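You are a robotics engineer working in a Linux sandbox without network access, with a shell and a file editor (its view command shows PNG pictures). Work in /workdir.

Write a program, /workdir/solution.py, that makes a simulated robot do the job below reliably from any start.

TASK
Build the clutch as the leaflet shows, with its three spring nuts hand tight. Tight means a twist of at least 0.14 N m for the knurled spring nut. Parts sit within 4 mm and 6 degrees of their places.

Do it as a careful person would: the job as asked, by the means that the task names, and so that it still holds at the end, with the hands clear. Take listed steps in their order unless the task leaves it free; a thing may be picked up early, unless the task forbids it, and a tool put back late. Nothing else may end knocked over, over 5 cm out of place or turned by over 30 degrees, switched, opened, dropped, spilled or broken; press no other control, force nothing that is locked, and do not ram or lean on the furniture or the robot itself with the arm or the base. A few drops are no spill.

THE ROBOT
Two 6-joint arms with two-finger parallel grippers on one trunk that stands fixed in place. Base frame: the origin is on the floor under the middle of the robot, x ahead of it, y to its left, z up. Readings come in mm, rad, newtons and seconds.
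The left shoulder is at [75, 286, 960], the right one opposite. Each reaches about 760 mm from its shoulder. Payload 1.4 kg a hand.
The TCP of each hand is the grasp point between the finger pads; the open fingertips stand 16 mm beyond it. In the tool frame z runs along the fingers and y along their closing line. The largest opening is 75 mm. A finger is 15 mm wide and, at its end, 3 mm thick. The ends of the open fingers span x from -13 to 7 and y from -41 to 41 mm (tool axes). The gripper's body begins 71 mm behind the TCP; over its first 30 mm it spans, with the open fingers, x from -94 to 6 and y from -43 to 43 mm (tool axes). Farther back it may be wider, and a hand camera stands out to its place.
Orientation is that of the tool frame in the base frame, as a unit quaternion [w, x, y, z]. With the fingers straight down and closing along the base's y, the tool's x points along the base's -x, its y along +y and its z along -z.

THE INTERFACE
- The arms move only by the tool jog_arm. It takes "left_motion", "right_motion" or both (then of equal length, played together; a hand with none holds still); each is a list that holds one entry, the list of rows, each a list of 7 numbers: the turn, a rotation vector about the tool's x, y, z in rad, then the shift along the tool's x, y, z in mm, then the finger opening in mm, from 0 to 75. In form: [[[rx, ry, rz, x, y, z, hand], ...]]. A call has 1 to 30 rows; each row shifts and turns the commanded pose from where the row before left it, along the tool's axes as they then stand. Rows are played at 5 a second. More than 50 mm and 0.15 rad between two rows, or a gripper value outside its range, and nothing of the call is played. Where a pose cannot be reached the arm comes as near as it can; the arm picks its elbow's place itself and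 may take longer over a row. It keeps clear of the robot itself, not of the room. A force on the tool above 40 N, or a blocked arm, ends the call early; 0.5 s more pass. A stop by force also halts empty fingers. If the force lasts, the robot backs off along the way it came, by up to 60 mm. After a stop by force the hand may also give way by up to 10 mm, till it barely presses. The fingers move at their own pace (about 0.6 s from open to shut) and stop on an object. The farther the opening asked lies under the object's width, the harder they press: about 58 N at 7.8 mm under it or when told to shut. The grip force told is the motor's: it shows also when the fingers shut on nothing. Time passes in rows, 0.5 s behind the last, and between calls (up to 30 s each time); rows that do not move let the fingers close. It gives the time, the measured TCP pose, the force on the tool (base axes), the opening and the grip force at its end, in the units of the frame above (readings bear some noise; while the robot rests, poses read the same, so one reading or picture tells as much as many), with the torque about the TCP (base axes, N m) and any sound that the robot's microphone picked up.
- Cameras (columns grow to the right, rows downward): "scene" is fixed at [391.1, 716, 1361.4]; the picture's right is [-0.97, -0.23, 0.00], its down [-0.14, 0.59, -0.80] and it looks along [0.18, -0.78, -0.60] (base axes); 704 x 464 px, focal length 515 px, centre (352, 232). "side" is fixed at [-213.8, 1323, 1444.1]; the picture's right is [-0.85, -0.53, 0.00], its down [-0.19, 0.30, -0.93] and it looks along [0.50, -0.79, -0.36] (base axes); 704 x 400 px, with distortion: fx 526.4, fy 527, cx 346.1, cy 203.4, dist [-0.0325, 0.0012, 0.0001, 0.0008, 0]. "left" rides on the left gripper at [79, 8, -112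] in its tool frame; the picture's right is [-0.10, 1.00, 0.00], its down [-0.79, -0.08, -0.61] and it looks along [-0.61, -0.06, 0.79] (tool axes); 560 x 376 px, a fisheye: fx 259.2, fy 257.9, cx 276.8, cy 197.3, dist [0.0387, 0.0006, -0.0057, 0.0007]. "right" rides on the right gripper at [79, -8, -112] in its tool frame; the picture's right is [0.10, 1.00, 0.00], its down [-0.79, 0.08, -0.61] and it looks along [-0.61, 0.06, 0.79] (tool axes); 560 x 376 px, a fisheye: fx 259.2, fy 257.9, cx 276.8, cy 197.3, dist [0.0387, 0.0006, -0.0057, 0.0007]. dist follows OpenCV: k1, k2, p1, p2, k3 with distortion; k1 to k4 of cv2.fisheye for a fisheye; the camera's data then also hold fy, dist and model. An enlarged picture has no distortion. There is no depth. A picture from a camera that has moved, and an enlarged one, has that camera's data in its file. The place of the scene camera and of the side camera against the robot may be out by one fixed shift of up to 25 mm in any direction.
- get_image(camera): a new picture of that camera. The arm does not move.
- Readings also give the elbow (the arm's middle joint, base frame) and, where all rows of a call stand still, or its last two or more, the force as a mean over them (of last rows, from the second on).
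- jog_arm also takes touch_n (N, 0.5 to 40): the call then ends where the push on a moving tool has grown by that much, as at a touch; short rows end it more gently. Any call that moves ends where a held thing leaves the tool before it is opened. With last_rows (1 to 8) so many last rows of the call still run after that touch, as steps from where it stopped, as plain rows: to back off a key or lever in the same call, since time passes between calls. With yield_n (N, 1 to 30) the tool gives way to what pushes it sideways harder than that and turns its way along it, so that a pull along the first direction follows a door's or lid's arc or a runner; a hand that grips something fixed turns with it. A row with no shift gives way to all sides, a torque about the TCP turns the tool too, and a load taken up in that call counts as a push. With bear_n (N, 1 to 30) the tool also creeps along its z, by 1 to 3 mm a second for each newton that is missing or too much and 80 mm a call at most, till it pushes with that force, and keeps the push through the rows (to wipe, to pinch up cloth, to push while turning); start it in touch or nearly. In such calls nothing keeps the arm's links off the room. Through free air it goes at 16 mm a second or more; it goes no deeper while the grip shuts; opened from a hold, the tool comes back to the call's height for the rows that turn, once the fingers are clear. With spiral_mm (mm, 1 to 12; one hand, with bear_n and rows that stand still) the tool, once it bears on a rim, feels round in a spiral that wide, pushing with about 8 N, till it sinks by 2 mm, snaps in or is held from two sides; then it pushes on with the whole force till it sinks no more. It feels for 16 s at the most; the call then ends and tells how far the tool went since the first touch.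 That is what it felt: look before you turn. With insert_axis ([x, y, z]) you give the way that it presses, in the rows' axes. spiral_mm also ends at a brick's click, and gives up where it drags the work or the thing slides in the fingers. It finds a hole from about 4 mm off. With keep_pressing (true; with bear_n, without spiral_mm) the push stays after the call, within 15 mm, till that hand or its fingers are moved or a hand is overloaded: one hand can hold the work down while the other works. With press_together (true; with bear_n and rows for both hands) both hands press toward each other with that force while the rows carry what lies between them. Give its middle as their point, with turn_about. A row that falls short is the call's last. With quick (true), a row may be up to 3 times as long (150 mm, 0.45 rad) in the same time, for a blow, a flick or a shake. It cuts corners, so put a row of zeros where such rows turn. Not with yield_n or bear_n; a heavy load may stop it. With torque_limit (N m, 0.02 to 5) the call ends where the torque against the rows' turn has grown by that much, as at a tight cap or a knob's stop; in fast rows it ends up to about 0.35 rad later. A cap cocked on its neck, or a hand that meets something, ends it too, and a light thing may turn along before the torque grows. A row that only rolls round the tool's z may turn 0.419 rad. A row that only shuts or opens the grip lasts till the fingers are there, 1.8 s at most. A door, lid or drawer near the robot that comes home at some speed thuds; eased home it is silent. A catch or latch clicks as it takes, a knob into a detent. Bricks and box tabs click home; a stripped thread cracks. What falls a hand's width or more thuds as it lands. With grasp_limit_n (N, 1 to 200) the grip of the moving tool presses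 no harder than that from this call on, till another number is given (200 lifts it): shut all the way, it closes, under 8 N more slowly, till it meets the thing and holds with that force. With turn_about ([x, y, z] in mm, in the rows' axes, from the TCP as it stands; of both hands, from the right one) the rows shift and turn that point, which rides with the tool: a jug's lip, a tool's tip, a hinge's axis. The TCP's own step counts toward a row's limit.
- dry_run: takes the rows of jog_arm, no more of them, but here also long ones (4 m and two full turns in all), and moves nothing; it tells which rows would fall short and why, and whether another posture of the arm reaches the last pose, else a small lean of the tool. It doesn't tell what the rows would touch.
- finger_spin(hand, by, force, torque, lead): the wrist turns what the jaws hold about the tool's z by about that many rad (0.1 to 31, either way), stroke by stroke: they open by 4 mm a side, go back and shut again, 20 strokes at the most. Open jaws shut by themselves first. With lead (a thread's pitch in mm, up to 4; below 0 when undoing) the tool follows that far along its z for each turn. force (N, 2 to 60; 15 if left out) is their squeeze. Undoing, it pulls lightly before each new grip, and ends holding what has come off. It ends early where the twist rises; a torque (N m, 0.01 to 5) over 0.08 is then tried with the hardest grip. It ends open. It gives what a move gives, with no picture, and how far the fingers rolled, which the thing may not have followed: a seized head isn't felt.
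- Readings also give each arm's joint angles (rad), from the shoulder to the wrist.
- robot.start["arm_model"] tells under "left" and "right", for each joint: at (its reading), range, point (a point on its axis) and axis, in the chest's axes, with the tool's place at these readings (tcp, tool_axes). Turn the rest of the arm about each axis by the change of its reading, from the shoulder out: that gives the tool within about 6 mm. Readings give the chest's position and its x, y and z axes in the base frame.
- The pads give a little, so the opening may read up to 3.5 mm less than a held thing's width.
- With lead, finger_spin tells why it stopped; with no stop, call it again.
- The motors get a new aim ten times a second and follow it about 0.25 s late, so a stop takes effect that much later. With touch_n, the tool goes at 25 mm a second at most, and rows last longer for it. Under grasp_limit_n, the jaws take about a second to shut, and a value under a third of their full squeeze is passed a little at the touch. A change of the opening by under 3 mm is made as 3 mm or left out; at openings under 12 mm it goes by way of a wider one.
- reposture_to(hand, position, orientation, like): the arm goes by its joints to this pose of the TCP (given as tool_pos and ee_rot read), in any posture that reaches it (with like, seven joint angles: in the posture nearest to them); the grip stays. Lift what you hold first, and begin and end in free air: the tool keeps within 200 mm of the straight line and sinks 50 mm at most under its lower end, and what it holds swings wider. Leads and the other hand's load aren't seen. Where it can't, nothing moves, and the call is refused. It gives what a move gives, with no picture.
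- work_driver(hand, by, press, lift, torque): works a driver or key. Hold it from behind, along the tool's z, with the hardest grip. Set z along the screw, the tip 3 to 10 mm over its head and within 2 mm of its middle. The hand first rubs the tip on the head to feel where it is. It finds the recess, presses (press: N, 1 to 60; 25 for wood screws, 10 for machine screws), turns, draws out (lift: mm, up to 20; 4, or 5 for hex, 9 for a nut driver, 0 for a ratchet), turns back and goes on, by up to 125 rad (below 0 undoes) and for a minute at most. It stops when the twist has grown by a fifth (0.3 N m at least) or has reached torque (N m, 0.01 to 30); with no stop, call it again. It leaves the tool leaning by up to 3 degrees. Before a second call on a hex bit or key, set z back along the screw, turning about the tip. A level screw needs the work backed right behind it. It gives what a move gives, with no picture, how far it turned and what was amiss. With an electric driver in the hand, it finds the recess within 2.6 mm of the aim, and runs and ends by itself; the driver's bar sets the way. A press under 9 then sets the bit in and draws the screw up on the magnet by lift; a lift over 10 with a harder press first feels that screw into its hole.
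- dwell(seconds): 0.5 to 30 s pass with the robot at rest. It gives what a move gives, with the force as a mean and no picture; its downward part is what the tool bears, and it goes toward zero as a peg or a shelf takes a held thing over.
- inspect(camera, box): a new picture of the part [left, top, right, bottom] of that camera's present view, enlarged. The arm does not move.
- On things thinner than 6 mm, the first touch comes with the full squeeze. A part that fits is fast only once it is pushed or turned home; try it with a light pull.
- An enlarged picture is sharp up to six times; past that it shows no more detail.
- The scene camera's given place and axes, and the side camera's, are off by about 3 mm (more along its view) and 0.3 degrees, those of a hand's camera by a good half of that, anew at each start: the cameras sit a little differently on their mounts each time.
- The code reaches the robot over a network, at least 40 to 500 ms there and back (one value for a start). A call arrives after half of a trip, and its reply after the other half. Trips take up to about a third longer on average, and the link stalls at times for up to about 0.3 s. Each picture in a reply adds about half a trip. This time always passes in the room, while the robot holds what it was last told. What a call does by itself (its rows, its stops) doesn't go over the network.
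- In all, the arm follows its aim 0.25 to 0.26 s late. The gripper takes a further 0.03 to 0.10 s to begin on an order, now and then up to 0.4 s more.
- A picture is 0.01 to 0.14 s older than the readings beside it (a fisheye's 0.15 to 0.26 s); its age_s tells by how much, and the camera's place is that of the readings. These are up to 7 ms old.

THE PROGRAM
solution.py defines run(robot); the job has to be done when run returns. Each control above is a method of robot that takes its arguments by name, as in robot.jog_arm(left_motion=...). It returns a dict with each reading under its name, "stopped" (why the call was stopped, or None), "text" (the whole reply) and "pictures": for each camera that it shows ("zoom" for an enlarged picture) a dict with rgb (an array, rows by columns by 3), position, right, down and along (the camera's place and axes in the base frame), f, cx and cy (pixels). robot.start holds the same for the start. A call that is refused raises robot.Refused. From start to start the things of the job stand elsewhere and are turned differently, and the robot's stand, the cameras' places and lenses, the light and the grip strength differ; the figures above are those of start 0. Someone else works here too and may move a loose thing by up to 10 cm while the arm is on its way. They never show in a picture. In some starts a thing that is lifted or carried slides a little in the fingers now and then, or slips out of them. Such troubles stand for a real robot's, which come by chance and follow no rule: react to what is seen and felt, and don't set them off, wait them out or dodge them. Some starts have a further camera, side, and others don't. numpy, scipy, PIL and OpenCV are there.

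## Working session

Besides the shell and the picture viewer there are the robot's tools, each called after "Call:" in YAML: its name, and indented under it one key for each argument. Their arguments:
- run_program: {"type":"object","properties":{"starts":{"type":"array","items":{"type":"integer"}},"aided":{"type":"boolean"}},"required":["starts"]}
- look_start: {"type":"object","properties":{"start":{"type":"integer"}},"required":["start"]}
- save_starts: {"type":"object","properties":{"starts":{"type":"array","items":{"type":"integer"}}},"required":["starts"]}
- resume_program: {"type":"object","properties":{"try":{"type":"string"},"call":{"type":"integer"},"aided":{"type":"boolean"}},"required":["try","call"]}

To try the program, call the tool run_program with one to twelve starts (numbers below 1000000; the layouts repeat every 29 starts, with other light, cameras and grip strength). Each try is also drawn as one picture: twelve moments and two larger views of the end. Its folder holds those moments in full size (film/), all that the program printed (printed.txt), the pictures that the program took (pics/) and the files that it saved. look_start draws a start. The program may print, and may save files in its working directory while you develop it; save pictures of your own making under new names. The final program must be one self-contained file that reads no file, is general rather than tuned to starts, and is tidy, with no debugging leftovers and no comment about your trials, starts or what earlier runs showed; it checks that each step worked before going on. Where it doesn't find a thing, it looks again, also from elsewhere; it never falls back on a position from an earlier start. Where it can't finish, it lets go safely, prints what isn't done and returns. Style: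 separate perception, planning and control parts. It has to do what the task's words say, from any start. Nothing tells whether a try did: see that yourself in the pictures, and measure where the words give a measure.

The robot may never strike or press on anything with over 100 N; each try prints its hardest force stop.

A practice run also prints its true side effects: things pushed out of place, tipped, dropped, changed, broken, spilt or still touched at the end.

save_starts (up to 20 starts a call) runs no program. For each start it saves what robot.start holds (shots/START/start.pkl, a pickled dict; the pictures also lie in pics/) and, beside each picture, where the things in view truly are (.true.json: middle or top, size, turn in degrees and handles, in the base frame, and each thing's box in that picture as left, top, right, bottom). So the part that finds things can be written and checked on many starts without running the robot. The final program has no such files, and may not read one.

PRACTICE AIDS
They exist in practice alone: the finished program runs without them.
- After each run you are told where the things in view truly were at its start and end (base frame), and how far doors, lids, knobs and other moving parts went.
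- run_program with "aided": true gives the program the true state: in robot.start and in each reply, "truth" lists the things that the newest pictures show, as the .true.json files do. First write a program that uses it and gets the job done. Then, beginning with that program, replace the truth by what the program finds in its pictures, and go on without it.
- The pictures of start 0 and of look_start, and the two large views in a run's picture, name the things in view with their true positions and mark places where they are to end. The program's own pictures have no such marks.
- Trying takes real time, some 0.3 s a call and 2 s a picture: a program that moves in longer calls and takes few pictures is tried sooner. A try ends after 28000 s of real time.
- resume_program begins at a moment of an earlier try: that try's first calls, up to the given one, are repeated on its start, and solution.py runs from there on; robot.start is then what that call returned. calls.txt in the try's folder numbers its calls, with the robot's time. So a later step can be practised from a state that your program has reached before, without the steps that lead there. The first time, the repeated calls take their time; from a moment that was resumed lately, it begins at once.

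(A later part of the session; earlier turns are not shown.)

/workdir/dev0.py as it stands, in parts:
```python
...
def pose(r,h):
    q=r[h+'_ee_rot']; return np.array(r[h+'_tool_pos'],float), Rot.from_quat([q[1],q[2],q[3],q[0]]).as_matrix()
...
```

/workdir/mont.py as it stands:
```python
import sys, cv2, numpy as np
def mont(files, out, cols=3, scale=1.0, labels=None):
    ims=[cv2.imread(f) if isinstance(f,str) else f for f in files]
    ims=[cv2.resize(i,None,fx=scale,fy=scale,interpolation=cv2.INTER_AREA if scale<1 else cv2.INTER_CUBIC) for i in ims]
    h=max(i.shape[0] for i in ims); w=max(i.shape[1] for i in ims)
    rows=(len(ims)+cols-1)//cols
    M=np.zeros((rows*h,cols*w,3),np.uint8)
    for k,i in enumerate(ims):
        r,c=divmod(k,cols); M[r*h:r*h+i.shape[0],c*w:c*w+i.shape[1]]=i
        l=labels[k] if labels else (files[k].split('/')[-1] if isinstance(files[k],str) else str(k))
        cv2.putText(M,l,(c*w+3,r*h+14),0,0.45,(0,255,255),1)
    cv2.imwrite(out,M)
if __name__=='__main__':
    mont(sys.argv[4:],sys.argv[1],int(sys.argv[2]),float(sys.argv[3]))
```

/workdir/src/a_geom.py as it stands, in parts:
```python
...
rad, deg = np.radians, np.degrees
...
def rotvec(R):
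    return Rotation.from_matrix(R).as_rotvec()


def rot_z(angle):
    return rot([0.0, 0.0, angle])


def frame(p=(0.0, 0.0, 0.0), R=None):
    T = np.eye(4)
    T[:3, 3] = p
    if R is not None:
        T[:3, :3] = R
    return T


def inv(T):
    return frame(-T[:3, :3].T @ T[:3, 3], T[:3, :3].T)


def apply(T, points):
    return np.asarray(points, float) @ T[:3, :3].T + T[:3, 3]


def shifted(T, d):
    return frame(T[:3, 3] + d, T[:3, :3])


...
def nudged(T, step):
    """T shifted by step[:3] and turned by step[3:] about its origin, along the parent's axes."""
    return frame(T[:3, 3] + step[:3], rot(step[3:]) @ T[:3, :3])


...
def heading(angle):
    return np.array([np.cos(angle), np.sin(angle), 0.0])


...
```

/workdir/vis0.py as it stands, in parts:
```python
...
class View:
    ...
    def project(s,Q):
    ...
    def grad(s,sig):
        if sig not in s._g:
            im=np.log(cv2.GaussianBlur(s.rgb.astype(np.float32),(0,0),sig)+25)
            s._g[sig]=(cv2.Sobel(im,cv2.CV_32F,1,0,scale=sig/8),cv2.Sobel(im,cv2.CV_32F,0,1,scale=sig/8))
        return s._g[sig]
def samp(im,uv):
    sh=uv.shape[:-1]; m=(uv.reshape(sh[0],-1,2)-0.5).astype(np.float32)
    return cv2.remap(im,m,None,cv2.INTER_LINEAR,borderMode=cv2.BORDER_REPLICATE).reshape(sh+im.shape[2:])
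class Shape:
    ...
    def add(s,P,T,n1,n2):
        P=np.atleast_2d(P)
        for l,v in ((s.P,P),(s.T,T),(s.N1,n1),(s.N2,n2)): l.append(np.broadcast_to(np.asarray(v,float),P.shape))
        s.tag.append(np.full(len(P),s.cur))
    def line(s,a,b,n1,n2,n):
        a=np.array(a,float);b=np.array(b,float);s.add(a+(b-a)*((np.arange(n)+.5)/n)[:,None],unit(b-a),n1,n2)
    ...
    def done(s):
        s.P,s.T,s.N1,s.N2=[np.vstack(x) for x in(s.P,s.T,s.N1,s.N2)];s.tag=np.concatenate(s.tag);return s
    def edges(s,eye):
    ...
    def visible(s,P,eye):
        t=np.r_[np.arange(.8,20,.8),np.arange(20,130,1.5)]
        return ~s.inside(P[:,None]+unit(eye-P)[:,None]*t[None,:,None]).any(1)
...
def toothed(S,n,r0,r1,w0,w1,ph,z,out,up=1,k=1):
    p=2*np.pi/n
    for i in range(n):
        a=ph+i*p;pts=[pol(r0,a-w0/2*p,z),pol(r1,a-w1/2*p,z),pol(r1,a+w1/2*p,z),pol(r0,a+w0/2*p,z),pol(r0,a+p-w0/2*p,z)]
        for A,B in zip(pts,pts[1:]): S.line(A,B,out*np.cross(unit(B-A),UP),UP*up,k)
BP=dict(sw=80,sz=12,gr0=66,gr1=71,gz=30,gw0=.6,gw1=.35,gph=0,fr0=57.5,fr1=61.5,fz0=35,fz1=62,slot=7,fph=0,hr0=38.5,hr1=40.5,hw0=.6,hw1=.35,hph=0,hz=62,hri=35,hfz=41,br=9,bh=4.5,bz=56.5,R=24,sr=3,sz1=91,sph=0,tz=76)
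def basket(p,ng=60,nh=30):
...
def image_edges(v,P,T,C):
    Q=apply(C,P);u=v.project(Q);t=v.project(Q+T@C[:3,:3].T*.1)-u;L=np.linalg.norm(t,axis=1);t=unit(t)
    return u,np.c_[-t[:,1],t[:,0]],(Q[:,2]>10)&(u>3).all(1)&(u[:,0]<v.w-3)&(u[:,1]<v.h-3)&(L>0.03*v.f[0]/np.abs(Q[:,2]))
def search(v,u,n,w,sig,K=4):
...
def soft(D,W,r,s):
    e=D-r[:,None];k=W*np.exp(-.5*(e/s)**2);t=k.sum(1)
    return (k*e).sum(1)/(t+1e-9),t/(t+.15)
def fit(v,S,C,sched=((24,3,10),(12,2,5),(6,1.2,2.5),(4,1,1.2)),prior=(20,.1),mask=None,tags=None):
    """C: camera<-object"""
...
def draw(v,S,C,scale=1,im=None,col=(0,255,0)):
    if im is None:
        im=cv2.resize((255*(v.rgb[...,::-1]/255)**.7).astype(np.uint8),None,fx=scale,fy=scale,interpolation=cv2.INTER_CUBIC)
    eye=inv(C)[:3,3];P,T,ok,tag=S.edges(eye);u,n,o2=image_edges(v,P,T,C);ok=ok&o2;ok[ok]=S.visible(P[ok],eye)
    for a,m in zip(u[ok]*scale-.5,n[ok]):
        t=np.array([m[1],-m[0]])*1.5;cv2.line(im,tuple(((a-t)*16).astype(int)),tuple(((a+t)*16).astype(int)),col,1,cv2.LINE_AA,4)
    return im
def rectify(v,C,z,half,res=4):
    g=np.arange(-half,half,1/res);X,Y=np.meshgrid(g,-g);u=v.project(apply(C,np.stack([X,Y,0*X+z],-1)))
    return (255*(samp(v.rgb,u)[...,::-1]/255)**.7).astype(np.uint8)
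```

View /workdir/tmp/a.png

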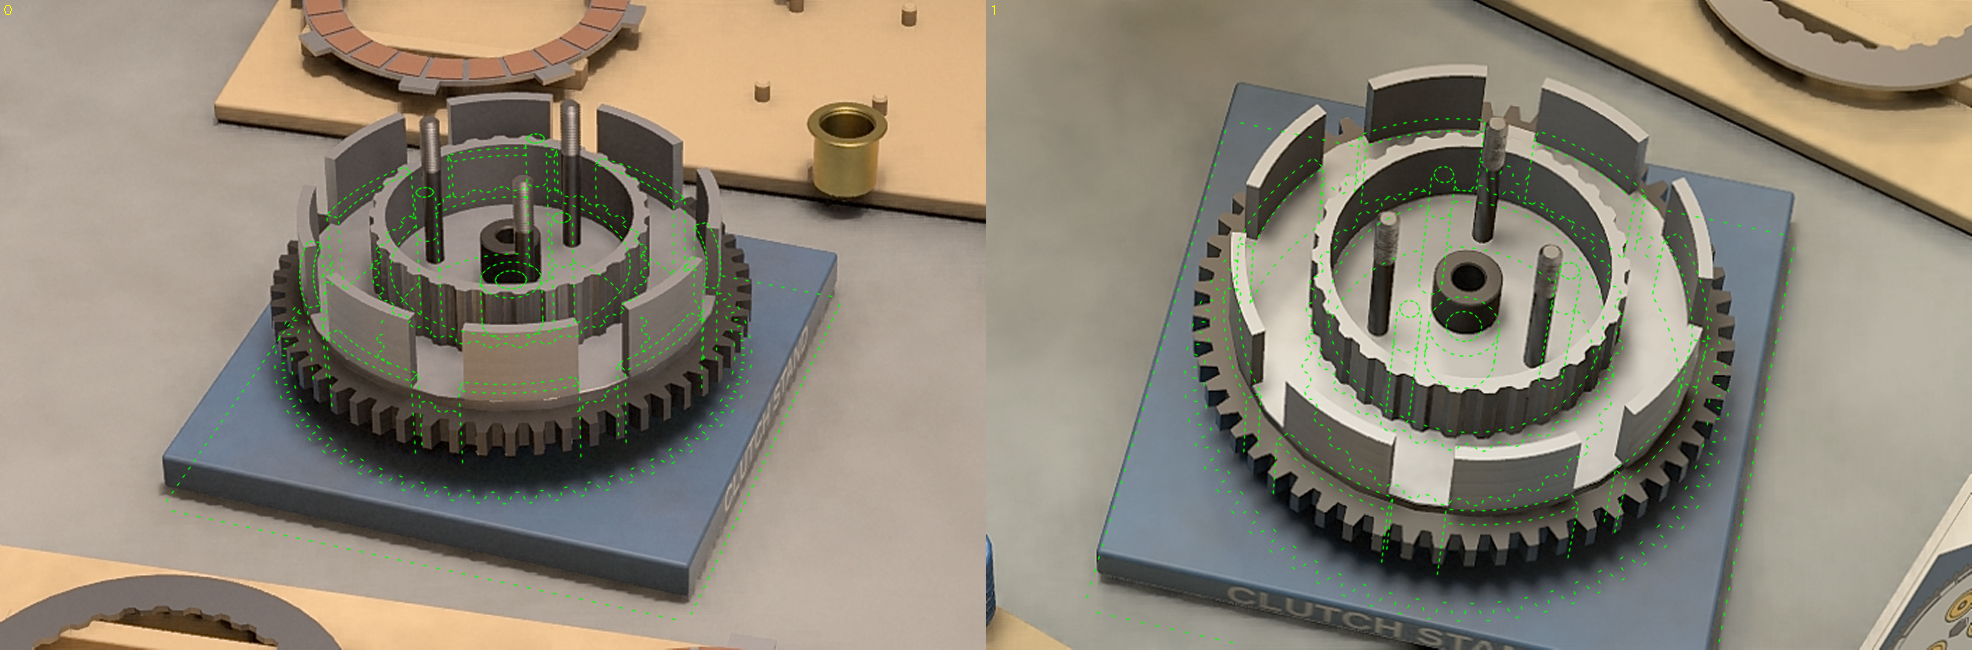

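```bash
cd /workdir; cat >> vis0.py <<'E'
def omaps(v,sig,blur):
    key=('o',sig,blur)
    if key not in v._g:
        gx,gy=v.grad(sig);xx,yy,xy=(gx*gx).sum(2),(gy*gy).sum(2),(gx*gy).sum(2);t=xx+yy
        g=np.sqrt(t);loc=cv2.GaussianBlur(g,(0,0),3*sig)
        m=1/(t+(.015+loc)**2)
        v._g[key]=cv2.GaussianBlur(np.dstack([(xx-yy)*m,2*xy*m]),(0,0),blur)
    return v._g[key]
def coarse(v,S,C,reach,sig=1.5,blur=2,tags=None,top=1):
    eye=inv(C)[:3,3];P,T,ok,tag=S.edges(eye);u,n,o2=image_edges(v,P,T,C);ok=ok&o2
    if tags is not None: ok&=np.isin(tag,tags)
    ok[ok]=S.visible(P[ok],eye);u,n=u[ok],n[ok]
    tp=np.zeros((v.h,v.w,2),np.float32);np.add.at(tp,(u[:,1].astype(int),u[:,0].astype(int)),np.c_[n[:,0]**2-n[:,1]**2,2*n[:,0]*n[:,1]])
    M=cv2.copyMakeBorder(omaps(v,sig,blur),reach,reach,reach,reach,cv2.BORDER_CONSTANT)
    R=cv2.matchTemplate(M,tp,cv2.TM_CCORR)/len(u);j,i=np.unravel_index(R.argmax(),R.shape)
    z=apply(C,P[ok])[:,2].mean()
    return shifted(C,[(i-reach)*z/v.f[0],(j-reach)*z/v.f[1],0]),R.max()
def calib(build,p,names,obs,sched,mask=None):
    """obs: list of [view,C]; joint fit of the shape parameters"""
    for w,sig,s in sched:
        S=build(p);dS=[]
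        for k in names:
            q=dict(p);q[k]+=1e-3;dS.append(build(q))
        data=[]
        for v,C in obs:
            eye=inv(C)[:3,3];P,T,ok,tag=S.edges(eye);u,n,o2=image_edges(v,P,T,C);ok=ok&o2;ok[ok]=S.visible(P[ok],eye)
            P,u,n=P[ok],u[ok],n[ok];D,W=search(v,u,n,w,sig);Q=apply(C,P)
            G=np.stack([((v.project(Q+.01*e)-u)*n).sum(1)*100 for e in np.eye(3)],1)
            Js=np.stack([(((x.edges(eye)[0][ok]-P)@C[:3,:3].T)*G).sum(1)*1e3 for x in dS],1)
            data.append((np.c_[G,np.cross(Q-C[:3,3],G)],Js,D,W))
        m=len(names);x=np.zeros(m+6*len(obs))
        for it in range(10):
            A=np.eye(len(x))*1e-1;b=-x*1e-1;qs=[]
            for i,(Jp,Js,D,W) in enumerate(data):
                J=np.c_[Js,Jp];ix=np.r_[np.arange(m),m+6*i+np.arange(6)];e,wt=soft(D,W,J@x[ix],s)
                A[np.ix_(ix,ix)]+=(J.T*wt)@J/s**2;b[ix]+=J.T@(wt*e)/s**2;qs.append(wt.mean())
            x+=np.linalg.solve(A,b)
        for k,d in zip(names,x): p[k]+=d
        for i,o in enumerate(obs): o[1]=nudged(o[1],x[m+6*i:m+6*i+6])
    print(np.round(qs,2));print({k:round(float(p[k]),3) for k in p});return p
E
cat > t1.py <<'E'
from vis0 import *
from mont import mont
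import json
def load(run,n):
    p=json.load(open(f'runs/{run}/pics/{n}.json'));p['rgb']=cv2.imread(f'runs/{run}/pics/{n}.png')[...,::-1].copy();return View(p)
if __name__=='__main__':
    BP['sph']=np.pi/3
    S=basket(BP);ims=[];obs=[]
    for run,n,B in(('003_start0','008_zoom',(604,-52,-95)),('006_start9','001_zoom',(488,106,19)),('006_start9','013_zoom',(488,106,19)),('005_start0','020_zoom',(604,-52,-95))):
        v=load(run,n);C=inv(v.pose)@frame([B[0],B[1],740],rot_z(rad(B[2])))
        C,sc=coarse(v,S,C,90,tags=[2,6,7,8])
        C,q,_=fit(v,S,C,tags=[0,2,6,7,8],prior=(8,.03),sched=((12,2,5),(6,1.2,2.5),(4,1,1.2)));print(sc,q,(v.pose@C)[:3,3]);obs.append([v,C])
    p=calib(basket,BP,[k for k in BP if k not in('sw','sz1','fph')],obs,[(14,2,6),(14,2,6),(10,1.5,4),(6,1,2.5),(6,1,2),(4,1,1.2)])
    S=basket(p)
    mont([draw(v,S,C,1.3) for v,C in obs],'tmp/a.png',2)
E
python3 t1.py
```

```text
0.21430914 0.5558299887741474 [609.13564327 -56.54100607 753.26981778]
0.21454892 0.5404868767576975 [481.61637465 107.08957182 760.75989365]
0.13511604 0.4451991564512531 [488.14475206  99.09878196 746.62629552]
0.17370047 0.5174823998466312 [605.14624848 -52.09679479 744.58562073]
[0.67 0.67 0.63 0.59]
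{'sw': 80.0, 'sz': 10.519, 'gr0': 60.371, 'gr1': 71.846, 'gz': 31.455, 'gw0': 0.192, 'gw1': 0.332, 'gph': 0.013, 'fr0': 58.566, 'fr1': 62.382, 'fz0': 39.746, 'fz1': 63.255, 'slot': 7.772, 'fph': 0.0, 'hr0': 37.993, 'hr1': 41.447, 'hw0': -1.734, 'hw1': -0.809, 'hph': 0.001, 'hz': 61.261, 'hri': 36.423, 'hfz': 39.935, 'br': 8.844, 'bh': 8.837, 'bz': 52.893, 'R': 22.995, 'sr': 0.166, 'sz1': 91.0, 'sph': 1.45, 'tz': 74.52}
```

View /workdir/tmp/a.png

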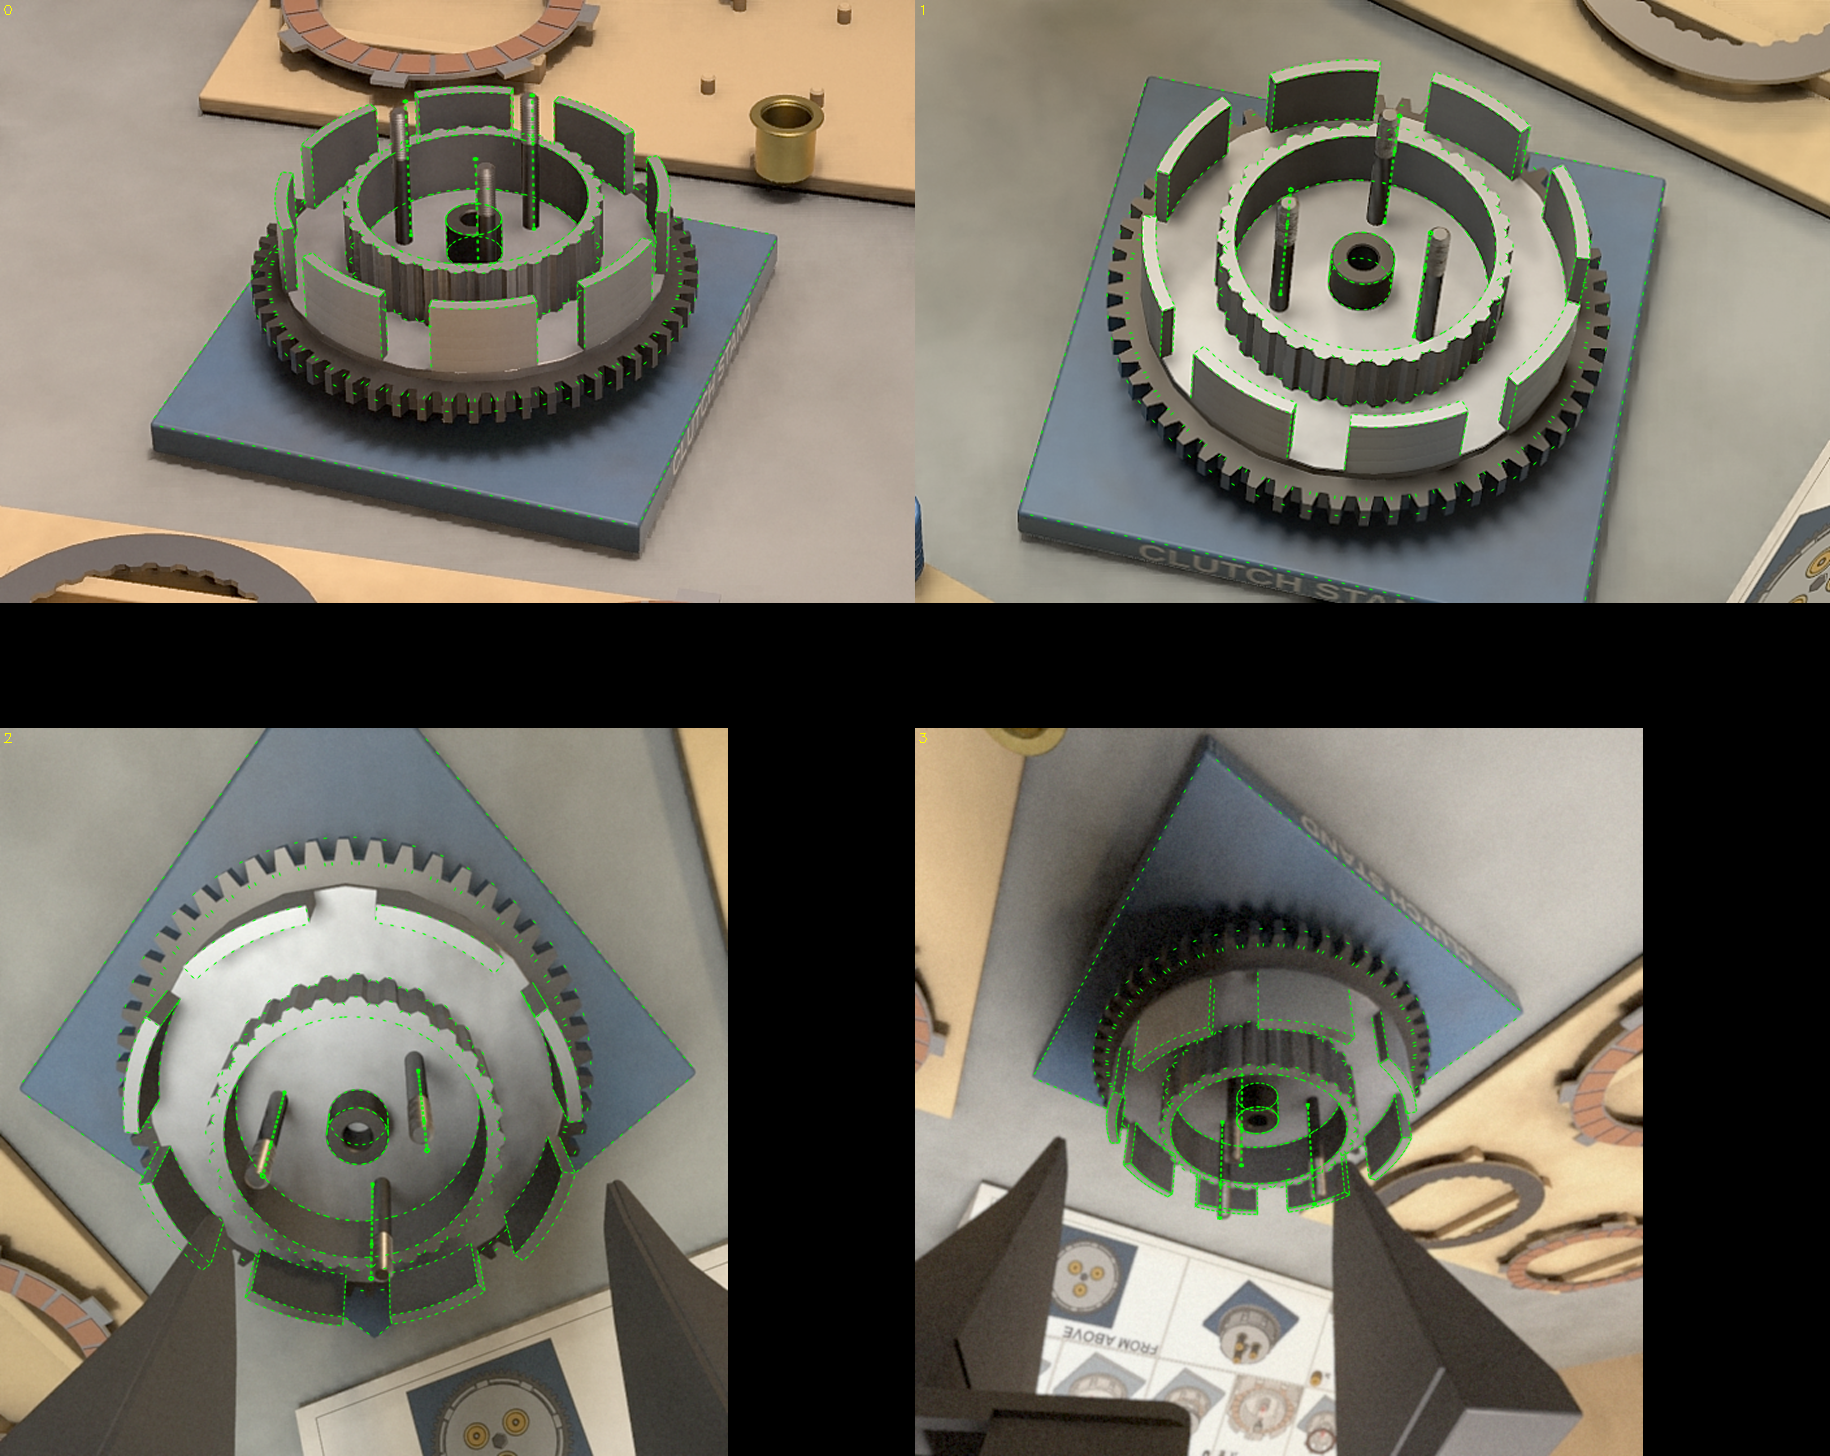

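```bash
cd /workdir; cat > t2.py <<'E'
from t1 import *
BP.update(sz=10.5,gz=31.5,gr1=72,fr0=58.5,fr1=62.4,fz0=40,fz1=63.2,slot=7.8,hr0=39,hr1=41,hz=61.2,hri=36.4,hfz=40,bz=53,R=24,sph=np.pi/2,tz=75)
S=basket(BP);ims=[]
for n,zs in(('013_zoom',[(31.5,80,4)]),('014_zoom',[(61.2,46,7)]),('019_zoom',[(61.2,46,7)])):
    v=load('006_start9',n);C=inv(v.pose)@frame([488,106,740],rot_z(rad(19)))
    C,sc=coarse(v,S,C,150,tags=[2,6,7,8])
    C,q,_=fit(v,S,C,tags=[0,2,6,7,8],prior=(8,.03),sched=((24,3,10),(12,2,5),(6,1.2,2.5),(4,1,1.2)));print(sc,q,(v.pose@C)[:3,3])
    for z,h,res in zs:
        im=rectify(v,C,z,h,res);c=h*res
        cv2.line(im,(c,0),(c,2*c),(0,0,255));cv2.line(im,(0,c),(2*c,c),(0,0,255));ims.append(im)
        a=np.arange(720)*np.pi/360;r=(69.5 if z<40 else 40)
        pr=samp(v.rgb.astype(np.float32),v.project(apply(C,np.c_[r*np.cos(a),r*np.sin(a),0*a+z]))[:,None])[:,0].mean(1)
        F=np.fft.rfft(pr);k=np.abs(F[20:90]).argmax()+20;print('teeth',k,'phase deg',-deg(np.angle(F[k]))/k)
mont(ims,'tmp/a.png',3)
E
python3 t2.py
```

```text
0.22996336 0.7460379924454649 [487.72619245  98.69089213 747.61488389]
teeth 54 phase deg 1.673246595594618
0.19735356 0.7058640293243406 [487.66795442  98.62917727 747.54577223]
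teeth 30 phase deg 0.12180976867675782
0.15315464 0.7234575036581684 [488.78681119  99.78645614 748.53707738]
teeth 30 phase deg 0.023105337222417196
```

View /workdir/tmp/a.png

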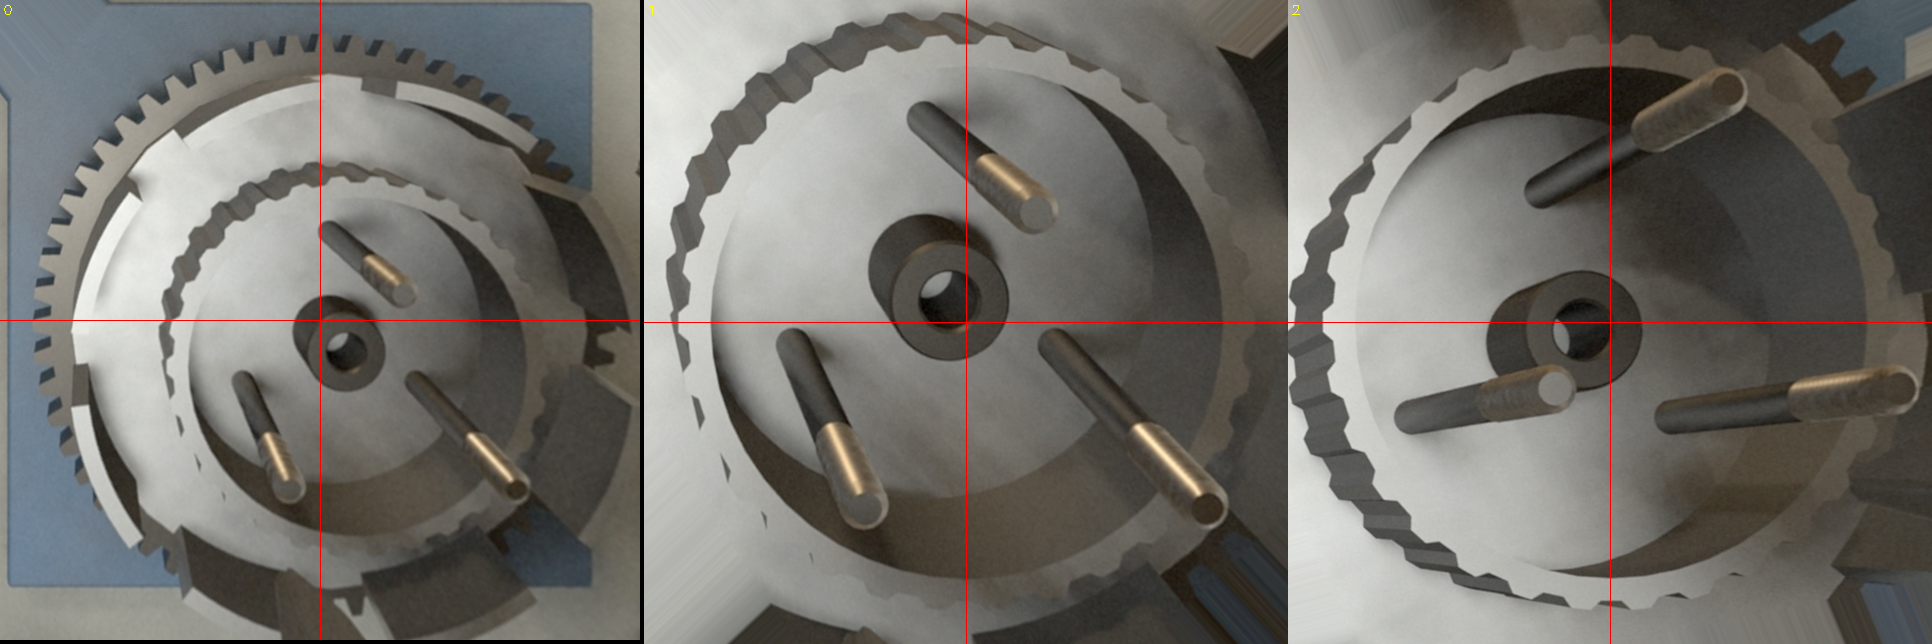

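```bash
cd /workdir; cat > t2.py <<'E'
from t1 import *
BP.update(sz=10.5,gz=31.5,gr0=67.5,gr1=72,gph=rad(1.667),fr0=58.5,fr1=62.4,fz0=40,fz1=63.2,slot=7.8,hr0=39.3,hr1=41.2,hz=61.2,hri=36.4,hfz=40,bz=53,R=24,sph=np.pi/2,tz=77,hw0=.7,hw1=.35)
bk=lambda p:basket(p,54)
S=bk(BP);obs=[]
L=[('003_start0','008_zoom',(604,-52,-95))]+[('006_start9',n+'_zoom',(488,106,19)) for n in('001','008','009','013','014','018','019','023','024','027','028')]+[('005_start0',n+'_zoom',(604,-52,-95)) for n in('009','011','020')]
for run,n,B in L:
    v=load(run,n);C=inv(v.pose)@frame([B[0],B[1],740],rot_z(rad(B[2])))
    C,sc=coarse(v,S,C,150,tags=[2,6,7,8])
    C,q,_=fit(v,S,C,prior=(8,.03),sched=((24,3,10),(12,2,5),(6,1.2,2.5),(4,1,1.2)));T=v.pose@C
    print(n,'%.2f %.2f'%(sc,q),T[:3,3].round(1),deg(rotvec(T[:3,:3]@rot_z(-rad(B[2])))).round(2));obs.append([v,C])
p=calib(bk,BP,[k for k in BP if k not in('sw','fph','sph','hph','gph','sz')],obs,[(6,1,3),(6,1,2),(4,1,1.2),(4,1,1),(4,1,1)])
S=bk(p)
mont([draw(v,S,C,1.15) for v,C in [obs[i] for i in (1,4,5,7,10,11)]],'tmp/a.png',3)
E
python3 t2.py
```

```text
008_zoom 0.29 0.70 [612.1 -65.8 745.6] [ 0.08 -0.04  0.26]
001_zoom 0.40 0.72 [477.1 114.3 747.6] [-0.16  0.43 -0.16]
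008_zoom 0.29 0.71 [490.6  98.1 748.6] [-2.72 -0.48  0.99]
009_zoom 0.27 0.69 [490.4  98.6 748.7] [-2.28 -0.31  0.94]
013_zoom 0.23 0.72 [487.8  98.6 747.5] [-2.37 -0.13  1.16]
014_zoom 0.20 0.68 [487.4  98.7 747.7] [-2.24  0.15  1.08]
018_zoom 0.17 0.70 [489.  100.  748.3] [-2.4  -0.51  1.34]
019_zoom 0.15 0.68 [488.4  99.6 748.8] [-2.65 -0.15  1.32]
023_zoom 0.29 0.70 [487.7  97.6 746.6] [-2.58 -0.12  1.07]
024_zoom 0.25 0.67 [487.5  98.1 747. ] [-2.26 -0.04  1.07]
027_zoom 0.25 0.69 [488.  101.7 749.5] [-2.49 -0.29  0.17]
028_zoom 0.21 0.64 [487.5 102.  749.5] [-2.28 -0.06  0.13]
009_zoom 0.23 0.63 [606.9 -45.5 742.6] [ 0.13 -0.41  2.33]
011_zoom 0.21 0.64 [606.7 -45.4 742.7] [ 0.29 -0.35  2.22]
020_zoom 0.24 0.64 [607.1 -49.7 742.3] [ 0.06 -0.64  1.99]
[0.7  0.74 0.71 0.71 0.7  0.71 0.7  0.73 0.7  0.71 0.73 0.73 0.64 0.68
 0.65]
{'sw': 80.0, 'sz': 10.5, 'gr0': 67.167, 'gr1': 71.809, 'gz': 33.283, 'gw0': 0.598, 'gw1': 0.4, 'gph': 0.029, 'fr0': 58.578, 'fr1': 62.347, 'fz0': 39.463, 'fz1': 63.154, 'slot': 7.755, 'fph': 0.0, 'hr0': 39.86, 'hr1': 41.251, 'hw0': 0.703, 'hw1': 0.286, 'hph': 0.0, 'hz': 61.212, 'hri': 36.513, 'hfz': 39.532, 'br': 8.945, 'bh': 4.31, 'bz': 52.683, 'R': 24.121, 'sr': 2.75, 'sz1': 89.025, 'sph': 1.571, 'tz': 76.511}
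```

View /workdir/tmp/a.png

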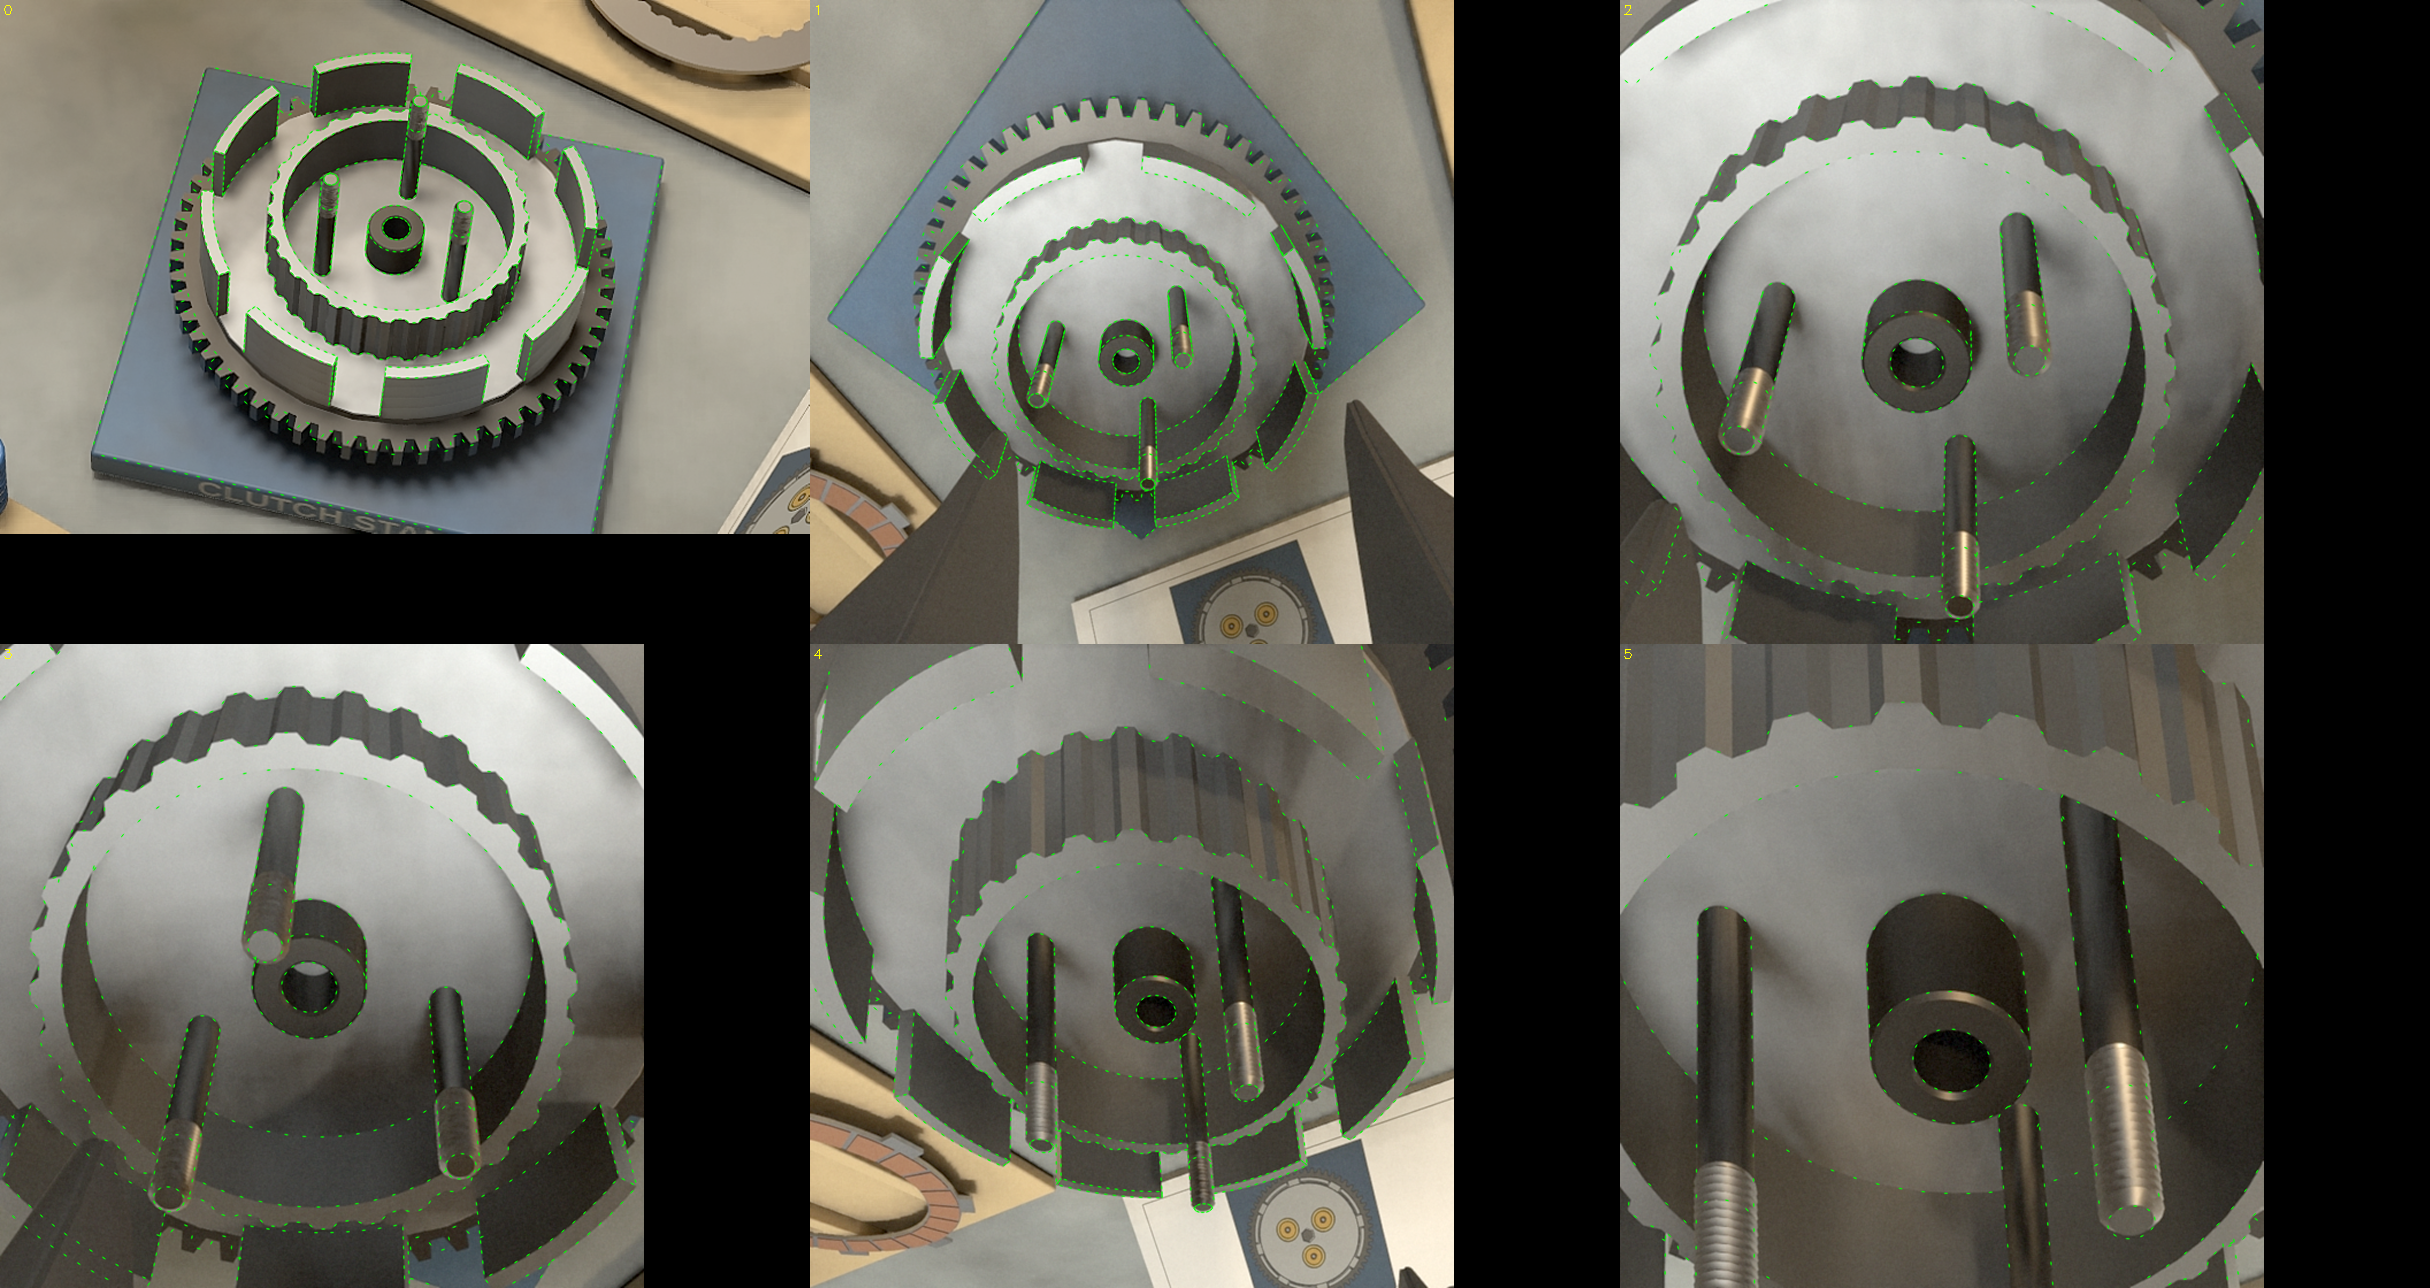

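```bash
cd /workdir; cat > t3.py <<'E'
from t1 import *
def friction(p):
    S=Shape();g=type('P',(),p)
    S.arc(g.ri,g.z,-1,1,72)
    for i in range(8):
        R=rot_z(i*np.pi/4);h=np.arcsin(g.tw/g.ro)
        S.arc(g.ro,g.z,1,1,9,i*np.pi/4+h,(i+1)*np.pi/4-h)
        S.line(R@[g.rt,-g.tw,g.z],R@[g.rt,g.tw,g.z],R[:,0],UP,4)
        for s in(-1,1):S.line(R@[g.ro,s*g.tw,g.z],R@[g.rt,s*g.tw,g.z],s*R[:,1],UP,3)
    for i in range(24):
        a=(i+.5)*np.pi/12
        S.arc(g.p0,3,1,1,2,a-g.pw,a+g.pw);S.arc(g.p1,3,1,1,2,a-g.pw,a+g.pw)
        for s in(-1,1):S.line(pol(g.p0,a+s*g.pw,3),pol(g.p1,a+s*g.pw,3),UP,UP,3)
    return S.done()
def steel(p):
    S=Shape();g=type('P',(),p)
    S.arc(g.ro,2,1,1,100);toothed(S,30,g.r0,g.r1,g.w0,g.w1,g.ph,2,-1,k=2)
    return S.done()
def press(p):
    S=Shape();g=type('P',(),p)
    S.arc(g.ro,g.z,1,1,100);S.arc(g.rs,0,1,-1,100);S.cyl.append((0,0,g.ro,0,g.z,4,0));S.solids.append((0,0,0,g.rs-.5,0,g.z-g.t,None))
    for i in range(3):
        c=pol(g.R,np.pi/2+i*2*np.pi/3)[:2];S.arc(g.rh,g.z,-1,1,30,c=c);S.arc(g.rh,g.z-g.t,-1,-1,30,c=c)
    def holes(q):
        return np.min([np.hypot(*(q[:,:2]-pol(g.R,np.pi/2+i*2*np.pi/3)[:2]).T) for i in range(3)],0)>g.rh+.2
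    S.solids=[(0,0,0,g.ro,g.z-g.t,g.z,holes),(0,0,45,g.rs,0,g.z-g.t,None),(0,0,0,g.k*.87,g.z,g.kz,None)]
    for i in range(6):
        a=g.kph+i*np.pi/3;n=heading(a+np.pi/6)
        S.line(pol(g.k,a,g.kz),pol(g.k,a+np.pi/3,g.kz),n,UP,4);S.line(pol(g.k,a,g.z),pol(g.k,a+np.pi/3,g.z),n,n,4);S.line(pol(g.k,a,g.z),pol(g.k,a,g.kz),n,heading(a-np.pi/6),4)
    return S.done()
def cup(p):
    S=Shape();g=type('P',(),p)
    S.arc(g.rf,g.z,1,1,40);S.arc(g.ri,g.z+.3,-1,1,30);S.arc(g.rb,0,1,-1,30);S.arc(g.rh,g.zb,-1,1,20);S.arc(g.ri,g.zb,-1,1,30);S.cyl.append((0,0,g.rb,0,g.z,10,0))
    S.solids+=[(0,0,g.ri,g.rb,0,g.z,None),(0,0,g.ri,g.rf,g.z-1,g.z+.3,None),(0,0,g.rh,g.rb,0,g.zb,None)];return S.done()
def lifter(p):
    S=Shape();g=type('P',(),p)
    S.arc(g.rh,g.z-g.ch,1,1,30);S.arc(g.rh-g.ch,g.z,1,1,30);S.arc(g.rh,g.zh,1,-1,30);S.arc(g.rs,0.5,1,-1,20);S.cyl+=[(0,0,g.rs,0,g.zh,8,0),(0,0,g.rh,g.zh,g.z-1,8,0)]
    S.solids+=[(0,0,0,g.rs,0,g.zh,None),(0,0,0,g.rh,g.zh,g.z-g.ch,None)];return S.done()
def nut(p):
    S=Shape();g=type('P',(),p)
    S.arc(g.r,g.z,1,1,40);S.arc(g.rh,g.z,-1,1,20);S.arc(g.r,0,1,-1,40);S.cyl+=[(0,0,g.r,0,g.z,8,0)]
    S.solids+=[(0,0,g.rh,g.r,0,g.z,None)];return S.done()
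def spring(p):
    S=Shape();g=type('P',(),p)
    S.arc(g.r,g.z,1,1,40);S.arc(g.rh,g.z,-1,1,30);S.arc(g.r,1,1,-1,40);S.cyl+=[(0,0,g.r,0,g.z,16,0)]
    S.solids+=[(0,0,g.rh,g.r,0,g.z,None)];return S.done()
jobs=[(friction,dict(ri=43,ro=56,rt=62.5,tw=6.5,z=2.5,p0=43.8,p1=55.2,pw=.115),['ro'],[('033',),('037',),('002',)],(365,295,758,-89)),
(steel,dict(ro=56,r0=40.5,r1=42,w0=.7,w1=.3,ph=0),['ro'],[('040',),('043',),('003',)],(362,445,758,-89)),
(press,dict(ro=56,rs=56,z=15,t=4,R=24,rh=11.3,k=7.5,kz=25,kph=0),['ro'],[('050',),('053',),('004',)],(509,-227,758,-71)),
(cup,dict(rf=12.8,z=21.5,ri=9,rb=10.5,rh=4,zb=1.5),['z'],[('064',),('067',)],(374,-41,749,0)),
(lifter,dict(rh=8,z=20,ch=.8,zh=12,rs=4),['rh'],[('057',),('060',)],(338,-177,749,0)),
(nut,dict(r=9,z=13,rh=3),['z'],[('078',),('081',)],(379,-79,749,0)),
(spring,dict(r=8,z=31,rh=5.7),['r'],[('071',),('074',)],(394,-295,749,0))]
ims=[]
for b,p,fix,ns,B in jobs:
    S=b(p);obs=[];print(b.__name__)
    for n, in ns:
        v=load('006_start9',n+'_zoom');C=inv(v.pose)@frame(B[:3],rot_z(rad(B[3])))
        C,sc=coarse(v,S,C,150,blur=3)
        C,q,_=fit(v,S,C,prior=(8,.03),sched=((24,3,10),(12,2,5),(8,1.2,4),(6,1,2)));T=v.pose@C
        print(n,'%.2f %.2f'%(sc,q),T[:3,3].round(1),deg(rotvec(T[:3,:3]@rot_z(-rad(B[3])))).round(2));obs.append([v,C])
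    p=calib(b,p,[k for k in p if k not in fix and not (b is friction and k=='z')],obs,[(10,1,4),(6,1,3),(6,1,2),(4,1,1.2),(4,1,1)])
    S=b(p);ims+=[draw(v,S,C,.9) for v,C in obs[:2]]
mont([ims[i] for i in(1,3,4,5,6,7,9,11,13)][:8],'tmp/a.png',4)
E
python3 t3.py; cat runs/006_start9/pics/01[234]*.json
```

```text
friction
033 0.23 0.86 [365.3 291.6 763. ] [-1.08 -0.3   1.95]
037 0.18 0.83 [364.4 293.1 762.8] [-1.71 -0.71  1.34]
002 0.30 0.88 [358.5 296.9 771.7] [ 0.12  0.45 -0.06]
[0.86 0.79 0.84]
{'ri': 42.282, 'ro': 56.0, 'rt': 61.419, 'tw': 6.229, 'z': 2.5, 'p0': 42.233, 'p1': 54.949, 'pw': 0.111}
steel
040 0.27 0.83 [361.  444.5 760.9] [-0.86 -0.74  1.85]
043 0.22 0.83 [361.8 447.6 762. ] [-1.24 -1.51  1.43]
003 0.28 0.80 [355.6 447.1 769.9] [ 0.11  0.41 -0.01]
[0.86 0.82 0.79]
{'ro': 56.0, 'r0': 41.2, 'r1': 42.778, 'w0': 0.631, 'w1': 0.291, 'ph': -0.142}
press
050 0.35 0.80 [ 508.2 -228.7  756.9] [-1.93  0.92  0.85]
053 0.28 0.75 [ 509.8 -227.5  753.6] [-1.86  0.75 -0.2 ]
004 0.43 0.81 [ 498.  -221.2  767.1] [ 0.23  0.61 -0.04]
[0.77 0.78 0.77]
{'ro': 56.0, 'rs': 55.908, 'z': 13.875, 't': 2.939, 'R': 23.991, 'rh': 11.127, 'k': 7.593, 'kz': 24.758, 'kph': -0.435}
cup
064 0.43 0.87 [372.6 -44.6 750. ] [-1.8   1.07 -0.  ]
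067 0.33 0.82 [375.3 -42.7 749.1] [-1.8  -0.94  0.  ]
[0.81 0.67]
{'rf': 12.918, 'z': 21.5, 'ri': 9.059, 'rb': 10.475, 'rh': 3.868, 'zb': -2.709}
lifter
057 0.40 0.86 [ 335.5 -179.   752.7] [-0.05  0.02 -0.  ]
060 0.26 0.75 [ 339.6 -179.3  746.8] [-1.94  0.32 -0.  ]
[0.86 0.75]
{'rh': 8.0, 'z': 20.321, 'ch': 0.794, 'zh': 13.027, 'rs': 3.743}
nut
078 0.20 0.66 [376.9 -81.7 763.5] [-0.03  0.   -0.  ]
081 0.29 0.69 [380.  -80.5 748.1] [-0.69 -0.89  0.  ]
[0.58 0.64]
{'r': 10.218, 'z': 13.0, 'rh': 3.504}
spring
071 0.41 0.85 [ 391.4 -295.8  751.2] [-0.02  0.03 -0.  ]
074 0.30 0.70 [ 395.2 -295.   744. ] [-1.42  0.51  0.02]
[0.77 0.62]
{'r': 8.0, 'z': 32.186, 'rh': 5.886}
{"position": [407.3, 157.2, 995.8], "right": [0.4317, 0.902, -0.003], "down": [0.7108, -0.3382, 0.6168], "along": [0.5554, -0.2684, -0.7871], "f": 259.2, "cx": 276.8, "cy": 197.3, "fy": 257.9, "dist": [0.0387, 0.0006, -0.0057, 0.0007], "model": "fisheye", "age_s": 0.179}{"position": [407.3, 157.2, 995.8], "right": [0.4317, 0.902, -0.003], "down": [0.7108, -0.3382, 0.6168], "along": [0.5554, -0.2684, -0.7871], "f": 570.3, "cx": 316.6, "cy": 432.7, "age_s": 0.176}{"position": [407.3, 157.2, 995.8], "right": [0.4317, 0.902, -0.003], "down": [0.7108, -0.3382, 0.6168], "along": [0.5554, -0.2684, -0.7871], "f": 1135.6, "cx": 341.5, "cy": 551.9, "age_s": 0.183}
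```

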